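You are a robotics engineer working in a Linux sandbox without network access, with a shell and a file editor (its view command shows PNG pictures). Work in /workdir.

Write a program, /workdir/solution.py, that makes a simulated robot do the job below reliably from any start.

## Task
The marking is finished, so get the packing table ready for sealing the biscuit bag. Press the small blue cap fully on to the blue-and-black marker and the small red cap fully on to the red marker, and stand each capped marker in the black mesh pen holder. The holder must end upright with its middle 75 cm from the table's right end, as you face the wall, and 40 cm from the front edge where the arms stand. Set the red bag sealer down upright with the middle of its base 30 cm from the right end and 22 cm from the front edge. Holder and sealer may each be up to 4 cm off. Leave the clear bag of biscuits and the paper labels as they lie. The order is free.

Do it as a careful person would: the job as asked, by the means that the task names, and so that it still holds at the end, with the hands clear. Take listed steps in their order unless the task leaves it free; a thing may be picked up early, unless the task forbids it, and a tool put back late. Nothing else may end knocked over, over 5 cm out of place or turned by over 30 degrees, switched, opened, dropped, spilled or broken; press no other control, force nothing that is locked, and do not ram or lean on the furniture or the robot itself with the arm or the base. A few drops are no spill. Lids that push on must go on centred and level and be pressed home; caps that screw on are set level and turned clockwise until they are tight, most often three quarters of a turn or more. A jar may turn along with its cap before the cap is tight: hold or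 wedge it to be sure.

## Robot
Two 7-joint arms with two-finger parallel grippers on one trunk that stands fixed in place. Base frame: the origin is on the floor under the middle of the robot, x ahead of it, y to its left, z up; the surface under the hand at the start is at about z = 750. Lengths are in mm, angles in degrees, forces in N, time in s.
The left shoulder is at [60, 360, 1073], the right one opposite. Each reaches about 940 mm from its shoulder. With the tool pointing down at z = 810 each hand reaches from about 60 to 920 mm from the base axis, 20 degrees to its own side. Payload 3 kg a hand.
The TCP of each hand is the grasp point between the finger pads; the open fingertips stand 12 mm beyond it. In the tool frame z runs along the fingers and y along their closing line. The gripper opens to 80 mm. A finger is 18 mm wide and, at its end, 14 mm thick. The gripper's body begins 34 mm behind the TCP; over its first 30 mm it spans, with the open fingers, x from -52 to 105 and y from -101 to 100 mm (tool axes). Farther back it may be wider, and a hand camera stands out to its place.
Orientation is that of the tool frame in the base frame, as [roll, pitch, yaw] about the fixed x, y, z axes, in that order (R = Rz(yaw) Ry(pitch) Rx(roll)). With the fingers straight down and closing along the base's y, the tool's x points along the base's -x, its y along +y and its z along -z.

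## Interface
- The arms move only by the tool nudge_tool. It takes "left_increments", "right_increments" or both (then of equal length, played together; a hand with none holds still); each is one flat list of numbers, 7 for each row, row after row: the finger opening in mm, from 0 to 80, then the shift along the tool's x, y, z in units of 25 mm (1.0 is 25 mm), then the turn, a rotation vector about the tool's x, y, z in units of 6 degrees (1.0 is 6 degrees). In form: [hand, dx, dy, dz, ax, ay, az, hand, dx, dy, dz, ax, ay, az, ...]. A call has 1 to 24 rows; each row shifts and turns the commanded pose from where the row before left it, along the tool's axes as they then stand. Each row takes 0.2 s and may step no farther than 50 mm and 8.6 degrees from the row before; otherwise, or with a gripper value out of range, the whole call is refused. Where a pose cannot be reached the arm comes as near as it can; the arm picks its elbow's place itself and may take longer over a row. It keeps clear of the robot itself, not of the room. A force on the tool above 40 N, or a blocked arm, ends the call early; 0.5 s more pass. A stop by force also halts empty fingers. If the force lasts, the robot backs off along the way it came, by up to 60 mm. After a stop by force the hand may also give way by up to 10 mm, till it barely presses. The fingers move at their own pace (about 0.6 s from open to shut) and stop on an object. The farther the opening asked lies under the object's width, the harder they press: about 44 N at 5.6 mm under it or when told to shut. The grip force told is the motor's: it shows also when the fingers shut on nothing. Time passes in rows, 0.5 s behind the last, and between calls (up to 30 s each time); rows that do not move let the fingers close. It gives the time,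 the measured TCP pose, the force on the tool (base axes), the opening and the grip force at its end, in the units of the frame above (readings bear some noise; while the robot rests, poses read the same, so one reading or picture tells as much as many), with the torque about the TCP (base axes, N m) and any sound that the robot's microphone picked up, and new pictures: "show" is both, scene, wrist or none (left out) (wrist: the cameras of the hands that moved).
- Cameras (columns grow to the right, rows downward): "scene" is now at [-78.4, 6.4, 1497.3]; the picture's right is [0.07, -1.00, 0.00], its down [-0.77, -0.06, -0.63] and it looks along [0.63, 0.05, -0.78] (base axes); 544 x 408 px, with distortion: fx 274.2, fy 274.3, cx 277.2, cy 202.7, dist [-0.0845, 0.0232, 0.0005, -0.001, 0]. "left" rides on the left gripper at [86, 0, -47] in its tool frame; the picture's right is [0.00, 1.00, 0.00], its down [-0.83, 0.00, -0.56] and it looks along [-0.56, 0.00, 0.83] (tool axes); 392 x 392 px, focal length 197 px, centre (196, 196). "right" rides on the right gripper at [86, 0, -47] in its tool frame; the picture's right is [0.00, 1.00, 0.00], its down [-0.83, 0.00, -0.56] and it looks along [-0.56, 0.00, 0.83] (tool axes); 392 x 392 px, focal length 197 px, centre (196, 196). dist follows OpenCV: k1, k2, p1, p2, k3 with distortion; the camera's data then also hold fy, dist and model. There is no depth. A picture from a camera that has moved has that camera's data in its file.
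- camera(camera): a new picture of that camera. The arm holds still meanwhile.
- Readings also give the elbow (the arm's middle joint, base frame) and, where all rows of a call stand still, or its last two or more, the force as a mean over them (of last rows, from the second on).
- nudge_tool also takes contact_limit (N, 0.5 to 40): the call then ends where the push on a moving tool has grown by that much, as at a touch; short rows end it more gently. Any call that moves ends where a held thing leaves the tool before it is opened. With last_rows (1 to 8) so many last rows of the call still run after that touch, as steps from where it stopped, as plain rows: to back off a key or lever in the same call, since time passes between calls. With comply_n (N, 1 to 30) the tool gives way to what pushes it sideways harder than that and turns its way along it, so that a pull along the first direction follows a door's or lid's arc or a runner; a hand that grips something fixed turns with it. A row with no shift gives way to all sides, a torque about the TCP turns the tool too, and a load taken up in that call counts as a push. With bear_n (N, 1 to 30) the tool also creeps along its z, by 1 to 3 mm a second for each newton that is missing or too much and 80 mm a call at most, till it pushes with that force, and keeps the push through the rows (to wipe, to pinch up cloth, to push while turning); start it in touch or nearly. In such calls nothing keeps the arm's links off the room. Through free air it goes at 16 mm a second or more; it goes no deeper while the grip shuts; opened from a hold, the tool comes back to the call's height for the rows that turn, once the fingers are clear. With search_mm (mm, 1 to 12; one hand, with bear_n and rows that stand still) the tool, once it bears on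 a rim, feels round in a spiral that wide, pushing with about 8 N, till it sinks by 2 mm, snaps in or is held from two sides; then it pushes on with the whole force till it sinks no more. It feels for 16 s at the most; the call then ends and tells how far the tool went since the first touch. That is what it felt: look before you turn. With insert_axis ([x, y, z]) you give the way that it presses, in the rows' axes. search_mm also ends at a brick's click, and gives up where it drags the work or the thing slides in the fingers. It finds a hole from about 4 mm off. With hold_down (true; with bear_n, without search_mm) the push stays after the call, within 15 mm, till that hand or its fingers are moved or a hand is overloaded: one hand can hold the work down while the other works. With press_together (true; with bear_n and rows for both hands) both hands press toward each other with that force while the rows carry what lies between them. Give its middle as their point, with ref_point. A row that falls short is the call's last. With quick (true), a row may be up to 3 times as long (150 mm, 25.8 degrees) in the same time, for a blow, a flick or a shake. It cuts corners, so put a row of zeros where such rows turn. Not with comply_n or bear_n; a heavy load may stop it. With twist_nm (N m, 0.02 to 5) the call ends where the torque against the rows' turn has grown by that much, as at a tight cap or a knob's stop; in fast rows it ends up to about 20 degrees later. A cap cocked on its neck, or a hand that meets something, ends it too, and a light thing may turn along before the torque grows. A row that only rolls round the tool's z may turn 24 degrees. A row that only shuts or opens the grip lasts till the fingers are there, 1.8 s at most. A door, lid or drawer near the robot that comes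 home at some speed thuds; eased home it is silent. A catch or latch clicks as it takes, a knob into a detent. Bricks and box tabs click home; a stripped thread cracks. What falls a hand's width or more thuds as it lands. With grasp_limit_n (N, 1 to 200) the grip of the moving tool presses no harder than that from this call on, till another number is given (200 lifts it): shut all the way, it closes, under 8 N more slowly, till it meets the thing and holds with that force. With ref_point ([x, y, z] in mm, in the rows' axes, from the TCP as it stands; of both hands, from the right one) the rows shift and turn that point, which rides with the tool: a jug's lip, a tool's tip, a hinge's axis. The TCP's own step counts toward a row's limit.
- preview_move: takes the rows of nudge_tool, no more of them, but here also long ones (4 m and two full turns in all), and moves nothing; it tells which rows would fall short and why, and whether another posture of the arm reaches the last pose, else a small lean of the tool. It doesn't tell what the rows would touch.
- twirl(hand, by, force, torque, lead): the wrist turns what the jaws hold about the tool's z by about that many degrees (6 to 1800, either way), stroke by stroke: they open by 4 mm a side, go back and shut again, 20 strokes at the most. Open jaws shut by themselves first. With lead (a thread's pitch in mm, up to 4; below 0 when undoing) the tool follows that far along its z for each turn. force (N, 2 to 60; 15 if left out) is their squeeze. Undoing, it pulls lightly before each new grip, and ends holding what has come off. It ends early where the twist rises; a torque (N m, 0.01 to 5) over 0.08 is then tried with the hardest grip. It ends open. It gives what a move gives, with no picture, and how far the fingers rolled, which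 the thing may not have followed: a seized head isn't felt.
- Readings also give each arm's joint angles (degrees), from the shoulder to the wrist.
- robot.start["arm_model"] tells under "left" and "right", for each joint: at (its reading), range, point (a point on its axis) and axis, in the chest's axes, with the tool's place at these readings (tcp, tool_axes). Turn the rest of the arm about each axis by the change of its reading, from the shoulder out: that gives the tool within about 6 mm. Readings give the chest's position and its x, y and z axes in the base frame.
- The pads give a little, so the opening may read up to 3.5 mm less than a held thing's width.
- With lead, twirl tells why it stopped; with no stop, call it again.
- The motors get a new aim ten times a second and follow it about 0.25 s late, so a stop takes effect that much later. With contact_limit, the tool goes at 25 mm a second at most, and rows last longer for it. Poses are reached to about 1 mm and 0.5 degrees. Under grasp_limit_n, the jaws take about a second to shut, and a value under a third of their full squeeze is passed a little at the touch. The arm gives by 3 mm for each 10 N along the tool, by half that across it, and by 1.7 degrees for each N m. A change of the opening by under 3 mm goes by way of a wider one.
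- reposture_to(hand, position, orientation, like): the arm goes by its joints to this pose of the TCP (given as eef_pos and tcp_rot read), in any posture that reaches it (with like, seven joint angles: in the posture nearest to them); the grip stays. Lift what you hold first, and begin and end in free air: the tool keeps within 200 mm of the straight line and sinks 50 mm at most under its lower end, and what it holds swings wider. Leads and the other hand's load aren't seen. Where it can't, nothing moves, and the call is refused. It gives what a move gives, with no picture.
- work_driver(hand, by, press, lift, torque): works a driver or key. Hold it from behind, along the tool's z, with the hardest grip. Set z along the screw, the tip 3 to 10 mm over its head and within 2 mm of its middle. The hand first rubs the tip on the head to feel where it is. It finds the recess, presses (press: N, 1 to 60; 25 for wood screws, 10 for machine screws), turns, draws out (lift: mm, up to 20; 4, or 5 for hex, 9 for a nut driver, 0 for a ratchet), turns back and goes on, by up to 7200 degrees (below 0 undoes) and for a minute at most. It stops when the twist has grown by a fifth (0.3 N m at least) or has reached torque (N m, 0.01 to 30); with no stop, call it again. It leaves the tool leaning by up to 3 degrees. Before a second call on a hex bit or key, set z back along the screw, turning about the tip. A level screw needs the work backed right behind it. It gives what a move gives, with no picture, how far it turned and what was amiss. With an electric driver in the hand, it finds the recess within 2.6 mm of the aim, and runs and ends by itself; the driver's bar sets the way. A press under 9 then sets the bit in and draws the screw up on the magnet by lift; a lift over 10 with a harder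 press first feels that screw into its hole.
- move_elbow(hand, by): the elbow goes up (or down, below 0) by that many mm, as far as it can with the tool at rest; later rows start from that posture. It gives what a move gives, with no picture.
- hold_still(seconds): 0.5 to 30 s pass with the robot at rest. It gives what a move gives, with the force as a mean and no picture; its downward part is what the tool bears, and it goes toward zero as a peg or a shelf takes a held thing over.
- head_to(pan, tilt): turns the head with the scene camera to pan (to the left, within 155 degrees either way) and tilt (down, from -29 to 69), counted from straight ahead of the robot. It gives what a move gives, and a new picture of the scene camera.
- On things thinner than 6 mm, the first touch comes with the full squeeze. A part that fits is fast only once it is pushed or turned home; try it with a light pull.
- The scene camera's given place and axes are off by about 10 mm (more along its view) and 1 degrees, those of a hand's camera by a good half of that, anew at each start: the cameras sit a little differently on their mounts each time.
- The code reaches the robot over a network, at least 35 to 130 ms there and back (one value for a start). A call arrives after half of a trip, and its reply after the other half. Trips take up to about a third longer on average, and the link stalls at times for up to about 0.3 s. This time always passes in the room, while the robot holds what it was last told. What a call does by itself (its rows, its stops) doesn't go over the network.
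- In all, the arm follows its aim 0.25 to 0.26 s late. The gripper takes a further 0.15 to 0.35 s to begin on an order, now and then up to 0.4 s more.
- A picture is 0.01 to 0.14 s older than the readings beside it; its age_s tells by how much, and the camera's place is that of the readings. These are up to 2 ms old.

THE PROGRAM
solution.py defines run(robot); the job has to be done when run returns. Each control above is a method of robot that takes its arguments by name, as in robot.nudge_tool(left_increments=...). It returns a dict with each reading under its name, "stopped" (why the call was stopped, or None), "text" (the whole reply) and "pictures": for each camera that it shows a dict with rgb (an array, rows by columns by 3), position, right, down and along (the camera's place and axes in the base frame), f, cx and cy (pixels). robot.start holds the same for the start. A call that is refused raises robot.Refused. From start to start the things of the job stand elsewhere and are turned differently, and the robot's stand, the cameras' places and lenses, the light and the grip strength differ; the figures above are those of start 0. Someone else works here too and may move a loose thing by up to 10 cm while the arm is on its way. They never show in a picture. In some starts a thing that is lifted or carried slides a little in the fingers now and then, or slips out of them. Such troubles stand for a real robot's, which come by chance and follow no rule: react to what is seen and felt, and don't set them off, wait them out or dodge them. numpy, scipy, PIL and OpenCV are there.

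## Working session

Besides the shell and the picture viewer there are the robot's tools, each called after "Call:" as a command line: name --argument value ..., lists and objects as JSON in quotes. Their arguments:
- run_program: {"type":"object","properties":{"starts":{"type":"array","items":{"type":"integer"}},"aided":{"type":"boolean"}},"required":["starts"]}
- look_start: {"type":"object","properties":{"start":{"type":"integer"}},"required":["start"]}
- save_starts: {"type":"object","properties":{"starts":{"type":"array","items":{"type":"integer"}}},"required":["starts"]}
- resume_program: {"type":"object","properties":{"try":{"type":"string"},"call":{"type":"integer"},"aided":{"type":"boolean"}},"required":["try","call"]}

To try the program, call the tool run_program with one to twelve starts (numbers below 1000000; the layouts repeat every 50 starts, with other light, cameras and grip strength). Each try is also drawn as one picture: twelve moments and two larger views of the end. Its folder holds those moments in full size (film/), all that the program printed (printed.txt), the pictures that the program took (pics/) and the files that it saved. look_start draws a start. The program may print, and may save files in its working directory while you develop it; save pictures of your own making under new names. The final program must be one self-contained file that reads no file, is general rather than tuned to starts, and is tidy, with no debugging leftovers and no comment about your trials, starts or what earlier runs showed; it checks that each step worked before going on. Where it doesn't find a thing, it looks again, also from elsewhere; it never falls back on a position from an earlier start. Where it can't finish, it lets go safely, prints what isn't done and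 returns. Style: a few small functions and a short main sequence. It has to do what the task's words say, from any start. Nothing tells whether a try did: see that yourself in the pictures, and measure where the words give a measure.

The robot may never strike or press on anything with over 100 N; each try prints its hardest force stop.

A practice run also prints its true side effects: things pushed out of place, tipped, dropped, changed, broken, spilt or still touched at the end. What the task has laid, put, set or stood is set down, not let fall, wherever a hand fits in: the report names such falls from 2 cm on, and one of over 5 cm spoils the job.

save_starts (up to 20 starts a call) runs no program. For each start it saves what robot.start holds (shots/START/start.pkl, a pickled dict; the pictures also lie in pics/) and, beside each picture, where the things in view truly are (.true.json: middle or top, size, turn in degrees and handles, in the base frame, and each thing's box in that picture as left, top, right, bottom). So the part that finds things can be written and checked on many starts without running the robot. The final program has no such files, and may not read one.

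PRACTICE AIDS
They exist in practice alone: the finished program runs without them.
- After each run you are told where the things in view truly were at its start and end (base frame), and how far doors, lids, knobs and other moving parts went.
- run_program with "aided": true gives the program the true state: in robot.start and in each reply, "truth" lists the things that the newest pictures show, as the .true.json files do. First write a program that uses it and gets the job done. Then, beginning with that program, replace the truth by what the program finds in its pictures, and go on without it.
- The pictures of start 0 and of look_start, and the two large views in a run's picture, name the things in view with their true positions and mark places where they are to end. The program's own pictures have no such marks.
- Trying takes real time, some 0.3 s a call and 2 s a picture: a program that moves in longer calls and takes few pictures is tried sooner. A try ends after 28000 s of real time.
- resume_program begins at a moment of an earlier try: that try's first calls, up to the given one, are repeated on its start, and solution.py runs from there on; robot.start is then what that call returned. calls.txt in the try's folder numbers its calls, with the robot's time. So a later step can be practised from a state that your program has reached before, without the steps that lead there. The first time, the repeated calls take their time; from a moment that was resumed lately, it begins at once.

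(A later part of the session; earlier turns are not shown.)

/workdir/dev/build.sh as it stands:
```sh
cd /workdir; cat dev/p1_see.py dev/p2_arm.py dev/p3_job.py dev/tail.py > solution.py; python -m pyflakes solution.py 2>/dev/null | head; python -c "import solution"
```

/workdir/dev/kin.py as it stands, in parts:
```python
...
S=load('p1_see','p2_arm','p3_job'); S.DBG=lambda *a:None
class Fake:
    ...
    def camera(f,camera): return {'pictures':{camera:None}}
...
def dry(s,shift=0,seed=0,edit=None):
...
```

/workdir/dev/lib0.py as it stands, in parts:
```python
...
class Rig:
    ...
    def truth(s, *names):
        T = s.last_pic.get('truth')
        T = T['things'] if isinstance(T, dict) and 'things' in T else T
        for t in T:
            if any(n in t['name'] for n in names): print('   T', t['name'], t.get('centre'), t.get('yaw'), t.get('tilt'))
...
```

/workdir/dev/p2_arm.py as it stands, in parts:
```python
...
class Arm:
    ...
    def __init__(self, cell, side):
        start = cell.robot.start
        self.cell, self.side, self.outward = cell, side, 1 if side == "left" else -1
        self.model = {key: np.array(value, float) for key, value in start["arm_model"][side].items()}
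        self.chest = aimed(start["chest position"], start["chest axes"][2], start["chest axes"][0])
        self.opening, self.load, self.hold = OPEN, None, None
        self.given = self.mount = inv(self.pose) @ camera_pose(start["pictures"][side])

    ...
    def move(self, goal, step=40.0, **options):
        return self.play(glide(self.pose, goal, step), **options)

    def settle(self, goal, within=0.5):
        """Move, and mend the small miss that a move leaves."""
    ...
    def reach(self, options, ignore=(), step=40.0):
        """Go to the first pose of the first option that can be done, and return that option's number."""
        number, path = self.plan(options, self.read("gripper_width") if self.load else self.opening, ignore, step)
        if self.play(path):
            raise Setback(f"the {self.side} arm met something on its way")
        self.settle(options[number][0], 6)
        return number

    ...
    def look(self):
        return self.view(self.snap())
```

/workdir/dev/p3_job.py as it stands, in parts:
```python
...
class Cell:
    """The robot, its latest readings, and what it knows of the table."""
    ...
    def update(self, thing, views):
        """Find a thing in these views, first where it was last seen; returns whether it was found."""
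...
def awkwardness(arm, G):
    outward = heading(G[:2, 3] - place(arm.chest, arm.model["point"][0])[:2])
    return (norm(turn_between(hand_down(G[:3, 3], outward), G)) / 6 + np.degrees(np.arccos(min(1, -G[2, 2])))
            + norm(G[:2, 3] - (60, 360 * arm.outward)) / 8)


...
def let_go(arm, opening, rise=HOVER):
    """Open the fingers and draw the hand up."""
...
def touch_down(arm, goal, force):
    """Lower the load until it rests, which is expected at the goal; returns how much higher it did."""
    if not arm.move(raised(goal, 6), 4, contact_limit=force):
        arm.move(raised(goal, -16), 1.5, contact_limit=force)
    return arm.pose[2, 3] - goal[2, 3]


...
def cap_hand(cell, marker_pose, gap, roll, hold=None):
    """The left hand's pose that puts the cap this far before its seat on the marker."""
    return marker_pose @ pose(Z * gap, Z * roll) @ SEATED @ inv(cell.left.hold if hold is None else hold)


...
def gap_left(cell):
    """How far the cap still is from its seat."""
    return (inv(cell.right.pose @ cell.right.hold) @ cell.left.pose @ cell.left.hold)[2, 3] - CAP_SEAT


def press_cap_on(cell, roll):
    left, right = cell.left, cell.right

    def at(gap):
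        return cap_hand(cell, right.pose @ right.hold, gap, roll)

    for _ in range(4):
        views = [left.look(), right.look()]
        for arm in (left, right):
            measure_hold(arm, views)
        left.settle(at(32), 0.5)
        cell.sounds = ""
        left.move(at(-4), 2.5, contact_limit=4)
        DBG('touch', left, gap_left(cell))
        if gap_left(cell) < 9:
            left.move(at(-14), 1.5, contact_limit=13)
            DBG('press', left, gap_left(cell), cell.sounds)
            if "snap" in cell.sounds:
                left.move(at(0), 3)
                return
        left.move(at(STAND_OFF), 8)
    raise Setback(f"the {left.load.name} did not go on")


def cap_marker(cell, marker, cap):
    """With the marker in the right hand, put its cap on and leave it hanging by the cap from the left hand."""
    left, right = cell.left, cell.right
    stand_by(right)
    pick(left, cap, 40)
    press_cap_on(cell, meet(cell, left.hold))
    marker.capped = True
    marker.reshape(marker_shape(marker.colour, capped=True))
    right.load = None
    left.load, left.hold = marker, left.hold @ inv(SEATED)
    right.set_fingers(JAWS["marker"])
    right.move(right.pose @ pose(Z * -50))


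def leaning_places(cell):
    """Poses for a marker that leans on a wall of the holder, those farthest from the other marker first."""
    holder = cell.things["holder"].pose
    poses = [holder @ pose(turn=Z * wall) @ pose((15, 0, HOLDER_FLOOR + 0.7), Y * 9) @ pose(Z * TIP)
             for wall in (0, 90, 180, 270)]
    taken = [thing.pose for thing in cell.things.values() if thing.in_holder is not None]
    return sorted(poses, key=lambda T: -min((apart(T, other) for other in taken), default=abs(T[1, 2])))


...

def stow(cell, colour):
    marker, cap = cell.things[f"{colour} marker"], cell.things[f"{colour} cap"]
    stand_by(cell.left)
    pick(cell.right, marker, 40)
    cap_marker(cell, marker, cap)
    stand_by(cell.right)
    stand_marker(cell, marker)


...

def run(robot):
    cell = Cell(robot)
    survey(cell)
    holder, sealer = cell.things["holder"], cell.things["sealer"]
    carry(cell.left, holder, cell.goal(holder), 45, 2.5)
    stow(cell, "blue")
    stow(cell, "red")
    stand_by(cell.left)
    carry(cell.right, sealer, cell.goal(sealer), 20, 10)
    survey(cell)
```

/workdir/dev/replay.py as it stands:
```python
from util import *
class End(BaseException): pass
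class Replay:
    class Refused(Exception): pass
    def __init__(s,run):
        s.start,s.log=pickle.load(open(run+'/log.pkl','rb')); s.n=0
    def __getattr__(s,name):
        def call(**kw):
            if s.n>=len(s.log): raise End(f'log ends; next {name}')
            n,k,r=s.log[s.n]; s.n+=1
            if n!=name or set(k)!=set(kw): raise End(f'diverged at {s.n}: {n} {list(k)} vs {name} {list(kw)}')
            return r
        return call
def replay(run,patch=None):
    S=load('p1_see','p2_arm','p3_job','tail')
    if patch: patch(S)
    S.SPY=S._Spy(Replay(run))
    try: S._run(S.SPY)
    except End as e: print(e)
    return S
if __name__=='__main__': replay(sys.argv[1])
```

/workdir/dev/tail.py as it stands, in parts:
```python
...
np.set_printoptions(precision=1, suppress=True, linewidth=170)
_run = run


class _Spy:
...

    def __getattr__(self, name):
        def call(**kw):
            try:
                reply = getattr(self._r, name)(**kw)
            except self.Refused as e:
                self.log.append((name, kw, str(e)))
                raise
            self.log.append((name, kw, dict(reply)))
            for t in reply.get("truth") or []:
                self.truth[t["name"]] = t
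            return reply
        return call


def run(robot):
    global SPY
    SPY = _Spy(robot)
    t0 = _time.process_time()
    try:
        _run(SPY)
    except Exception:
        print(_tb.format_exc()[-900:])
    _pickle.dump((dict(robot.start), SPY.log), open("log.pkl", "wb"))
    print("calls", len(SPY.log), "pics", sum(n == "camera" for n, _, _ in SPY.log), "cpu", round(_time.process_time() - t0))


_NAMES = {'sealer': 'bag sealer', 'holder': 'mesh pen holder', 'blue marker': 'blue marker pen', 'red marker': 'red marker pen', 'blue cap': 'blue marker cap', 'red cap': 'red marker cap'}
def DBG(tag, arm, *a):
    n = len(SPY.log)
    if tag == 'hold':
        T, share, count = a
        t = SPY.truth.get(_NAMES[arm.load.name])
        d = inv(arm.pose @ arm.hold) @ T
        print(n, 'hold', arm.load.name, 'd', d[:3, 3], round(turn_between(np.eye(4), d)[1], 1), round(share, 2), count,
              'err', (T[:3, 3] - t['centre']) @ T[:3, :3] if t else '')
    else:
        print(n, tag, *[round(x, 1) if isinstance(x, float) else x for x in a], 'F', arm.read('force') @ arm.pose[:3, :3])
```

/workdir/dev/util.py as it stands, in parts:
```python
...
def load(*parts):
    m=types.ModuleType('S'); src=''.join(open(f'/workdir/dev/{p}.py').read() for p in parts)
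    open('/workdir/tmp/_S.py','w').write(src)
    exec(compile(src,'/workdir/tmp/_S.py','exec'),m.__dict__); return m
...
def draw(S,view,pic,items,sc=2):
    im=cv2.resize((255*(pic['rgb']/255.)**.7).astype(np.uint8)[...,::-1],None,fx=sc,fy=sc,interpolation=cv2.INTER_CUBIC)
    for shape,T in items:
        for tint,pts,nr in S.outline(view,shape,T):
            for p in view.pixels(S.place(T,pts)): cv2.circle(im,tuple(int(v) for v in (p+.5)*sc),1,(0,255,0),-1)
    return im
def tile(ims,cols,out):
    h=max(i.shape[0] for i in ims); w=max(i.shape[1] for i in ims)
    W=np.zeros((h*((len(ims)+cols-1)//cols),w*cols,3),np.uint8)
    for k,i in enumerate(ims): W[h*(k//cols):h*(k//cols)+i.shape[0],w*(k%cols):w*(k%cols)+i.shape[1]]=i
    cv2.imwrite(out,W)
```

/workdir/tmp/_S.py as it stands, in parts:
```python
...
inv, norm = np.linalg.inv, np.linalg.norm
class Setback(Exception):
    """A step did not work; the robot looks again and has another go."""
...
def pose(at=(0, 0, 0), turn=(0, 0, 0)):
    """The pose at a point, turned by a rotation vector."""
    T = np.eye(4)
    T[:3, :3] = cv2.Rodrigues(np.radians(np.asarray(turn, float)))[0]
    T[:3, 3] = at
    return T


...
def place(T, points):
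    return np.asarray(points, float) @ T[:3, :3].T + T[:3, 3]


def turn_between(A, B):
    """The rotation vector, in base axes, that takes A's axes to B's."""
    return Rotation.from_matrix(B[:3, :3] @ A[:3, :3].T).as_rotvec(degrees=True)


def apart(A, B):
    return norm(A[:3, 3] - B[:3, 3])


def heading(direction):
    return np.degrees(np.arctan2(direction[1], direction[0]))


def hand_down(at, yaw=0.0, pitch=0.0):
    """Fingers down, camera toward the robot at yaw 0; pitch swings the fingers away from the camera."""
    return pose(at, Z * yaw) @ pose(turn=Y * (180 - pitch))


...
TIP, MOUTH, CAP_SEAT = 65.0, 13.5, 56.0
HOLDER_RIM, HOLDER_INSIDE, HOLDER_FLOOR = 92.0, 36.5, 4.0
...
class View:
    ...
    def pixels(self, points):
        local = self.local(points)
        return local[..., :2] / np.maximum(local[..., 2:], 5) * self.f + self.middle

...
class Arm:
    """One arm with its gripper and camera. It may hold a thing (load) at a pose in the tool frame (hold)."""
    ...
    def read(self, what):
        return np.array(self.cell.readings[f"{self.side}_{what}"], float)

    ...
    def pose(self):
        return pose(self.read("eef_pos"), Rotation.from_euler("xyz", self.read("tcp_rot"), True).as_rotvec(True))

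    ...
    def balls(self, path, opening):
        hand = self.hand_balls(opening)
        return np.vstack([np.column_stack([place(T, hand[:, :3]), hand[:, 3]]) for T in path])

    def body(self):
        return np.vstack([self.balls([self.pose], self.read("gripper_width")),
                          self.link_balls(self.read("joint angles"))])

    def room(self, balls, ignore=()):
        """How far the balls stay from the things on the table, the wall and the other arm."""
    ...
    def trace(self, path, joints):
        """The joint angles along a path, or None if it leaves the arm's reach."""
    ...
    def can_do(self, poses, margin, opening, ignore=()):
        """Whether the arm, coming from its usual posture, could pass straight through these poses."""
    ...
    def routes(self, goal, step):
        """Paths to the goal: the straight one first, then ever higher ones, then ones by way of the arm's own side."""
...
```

```bash
cd /workdir; sh dev/build.sh; cat > tmp/d2.py <<'E'
import sys; sys.path.insert(0,'/workdir/dev')
import kin; from kin import *
old=S.Arm.plan
def plan(self,options,opening,ignore=(),step=40.):
    try: return old(self,options,opening,ignore,step)
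    except S.Setback:
        print(self.pose[:3,3],self.read('joint angles'),self.room(self.body()))
        ok=[o for o in options if self.can_do(o,4,opening,ignore)]; print(len(ok),len(options))
        for o in ok[:2]:
          print(o[0][:3])
          for p in list(self.routes(o[0],40))[:12:2]:
            b=self.balls(p,opening); a=self.trace(p,self.read('joint angles')); print(len(p),round((b[:,2]-b[:,3]).min()),round(self.room(b)),a and a[-1])
        raise
S.Arm.plan=plan
dry(int(sys.argv[1]),*map(int,sys.argv[2:]))
E
python tmp/d2.py 8
```

```text
[ 610.  -174.4  875.6] [ 1.2 58.7 48.7 94.5  1.5 16.3 22.5] 59.81389510940295
0 24
8  FAIL no clear way for the left arm stow>stand_marker>reach>plan>plan [[210, 800, 80], [210, 400, 80]] 439 10s 
```

Call:
run_program --starts '[0]' --aided true

```text
start 0: the program ran to its end; ended at 228 s after 143 calls; force stops 0; side effects: none; picture: runs/014_start0/film.png
truly, at the start (base frame, mm): mesh pen holder middle [735.0, 239.0, 796.0], turned -12.0 degrees; packing table top [740.0, 100.0, 750.0], turned -90.0 degrees; blue marker pen middle [455.0, 180.0, 755.0], turned -90.0 degrees; red marker pen middle [585.0, -150.0, 755.0], turned -90.0 degrees; bag sealer middle [777.0, -222.0, 789.0], turned 92.0 degrees; sealer arm middle [780.0, -292.0, 919.0], turned to 0.1 degrees (shut 0.0, open 70.0); blue marker cap middle [650.0, 200.0, 763.0], turned -90.0 degrees; sticky label middle [619.0, 287.0, 752.0], turned -59.0 degrees; backing paper middle [619.0, 287.0, 750.0], turned -59.0 degrees; pillow biscuit middle [590.0, 66.0, 767.0], turned 23.0 degrees; chocolate tart middle [604.0, 68.0, 756.0], turned -72.0 degrees; pillow biscuit middle [559.0, 71.0, 755.0], turned -69.0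 degrees; pillow biscuit middle [577.0, 65.0, 755.0], turned 16.0 degrees; pillow biscuit middle [584.0, 44.0, 765.0], turned 32.0 degrees; pillow biscuit middle [582.0, 50.0, 755.0], turned 27.0 degrees; pillow biscuit middle [637.0, 54.0, 755.0], turned -52.0 degrees
truly, at the end (base frame, mm): mesh pen holder middle [796.0, 179.0, 796.0], turned -12.0 degrees; packing table top [740.0, 100.0, 750.0], turned -90.0 degrees; blue marker pen middle [778.0, 212.0, 817.0], turned -156.0 degrees; red marker pen middle [790.0, 152.0, 819.0], turned -12.0 degrees; bag sealer middle [619.0, -272.0, 789.0], turned 93.0 degrees; sealer arm middle [622.0, -338.0, 918.0], turned to 2.4 degrees (shut 0.0, open 70.0); sealer timer dial middle [613.0, -144.0, 780.0], turned to 77.1 degrees (shut 0.0, open 270.0); blue marker cap middle [764.0, 224.0, 870.0], turned -84.0 degrees; sticky label middle [619.0, 287.0, 752.0], turned -59.0 degrees; red marker cap middle [788.0, 142.0, 874.0], turned -61.0 degrees; pillow biscuit middle [559.0, 71.0, 755.0], turned -69.0 degrees; pillow biscuit middle [590.0, 66.0, 767.0], turned 23.0 degrees; pillow biscuit middle [577.0, 65.0, 755.0], turned 16.0 degrees; chocolate tart middle [604.0, 68.0, 756.0], turned -72.0 degrees; pillow biscuit middle [584.0, 44.0, 765.0], turned 32.0 degrees; pillow biscuit middle [582.0, 50.0, 755.0], turned 27.0 degrees
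truly, parts that move: sealer arm turns from 0 (shut) to 70 (open) degrees: 0.1 at the start, -0 to 2.4 on the way, 2.4 at the end; sealer timer dial turns from 0 (shut) to 270 (open) degrees: 77.1 at the start, 77.1 to 77.1 on the way, 77.1 at the end; sealer switch pin slides from 0 (shut) to 5 (open) mm: -0 at the start, -0 to -0 on the way, -0 at the end
46 hold blue cap d [ 1.  -0.6 -1.5] -1.9 0.8 45 err [ 0.3  0.  -1.4]
46 hold blue marker d [ 0.9 -0.4 -2.6] -3.5 0.66 107 err [ 3.1 -0.4 -1.1]
51 touch 4.5 F [ 1.  -0.6 -1.7]
52 press 2.9 heard: snap F [-1.7  1.4 -0.9]
58 hold blue marker d [ 7.8  0.3 -9. ] 7.0 0.83 91 err [ 9.9 -0.6 -6.6]
89 hold red cap d [ 3.4 -0.5 -2.9] -8.9 0.72 39 err [ 1.7 -0.9 -2.8]
89 hold red marker d [ 0.7  0.6 -1.6] -1.1 0.62 100 err [0.5 0.5 0.9]
94 touch 23.1 F [-1.5  0.4  0.2]
97 hold red cap d [-0.4  0.2  0.5] 6.8 0.91 52 err [ 1.4 -0.9 -2.6]
97 hold red marker d [-0.2  0.2  0.8] -0.2 0.58 85 err [0.8 1.1 0.1]
102 touch 23.7 F [-0.1 -0.6 -2. ]
105 hold red cap d [-1.3  0.1  1. ] -1.0 0.76 42 err [ 0.3 -0.9 -1.6]
105 hold red marker d [ 0.  -0.1  0.5] 0.6 0.64 103 err [0.6 0.1 0.9]
108 touch 1.7 F [ 0.4  0.3 -1.6]
109 press 0.4 heard: snap F [-1.   0.2  0.3]
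115 hold red marker d [-2.5  0.1 -1.3] 3.0 0.99 104 err [ 0.   0.3 -0. ]
calls 143 pics 26 cpu 20
```

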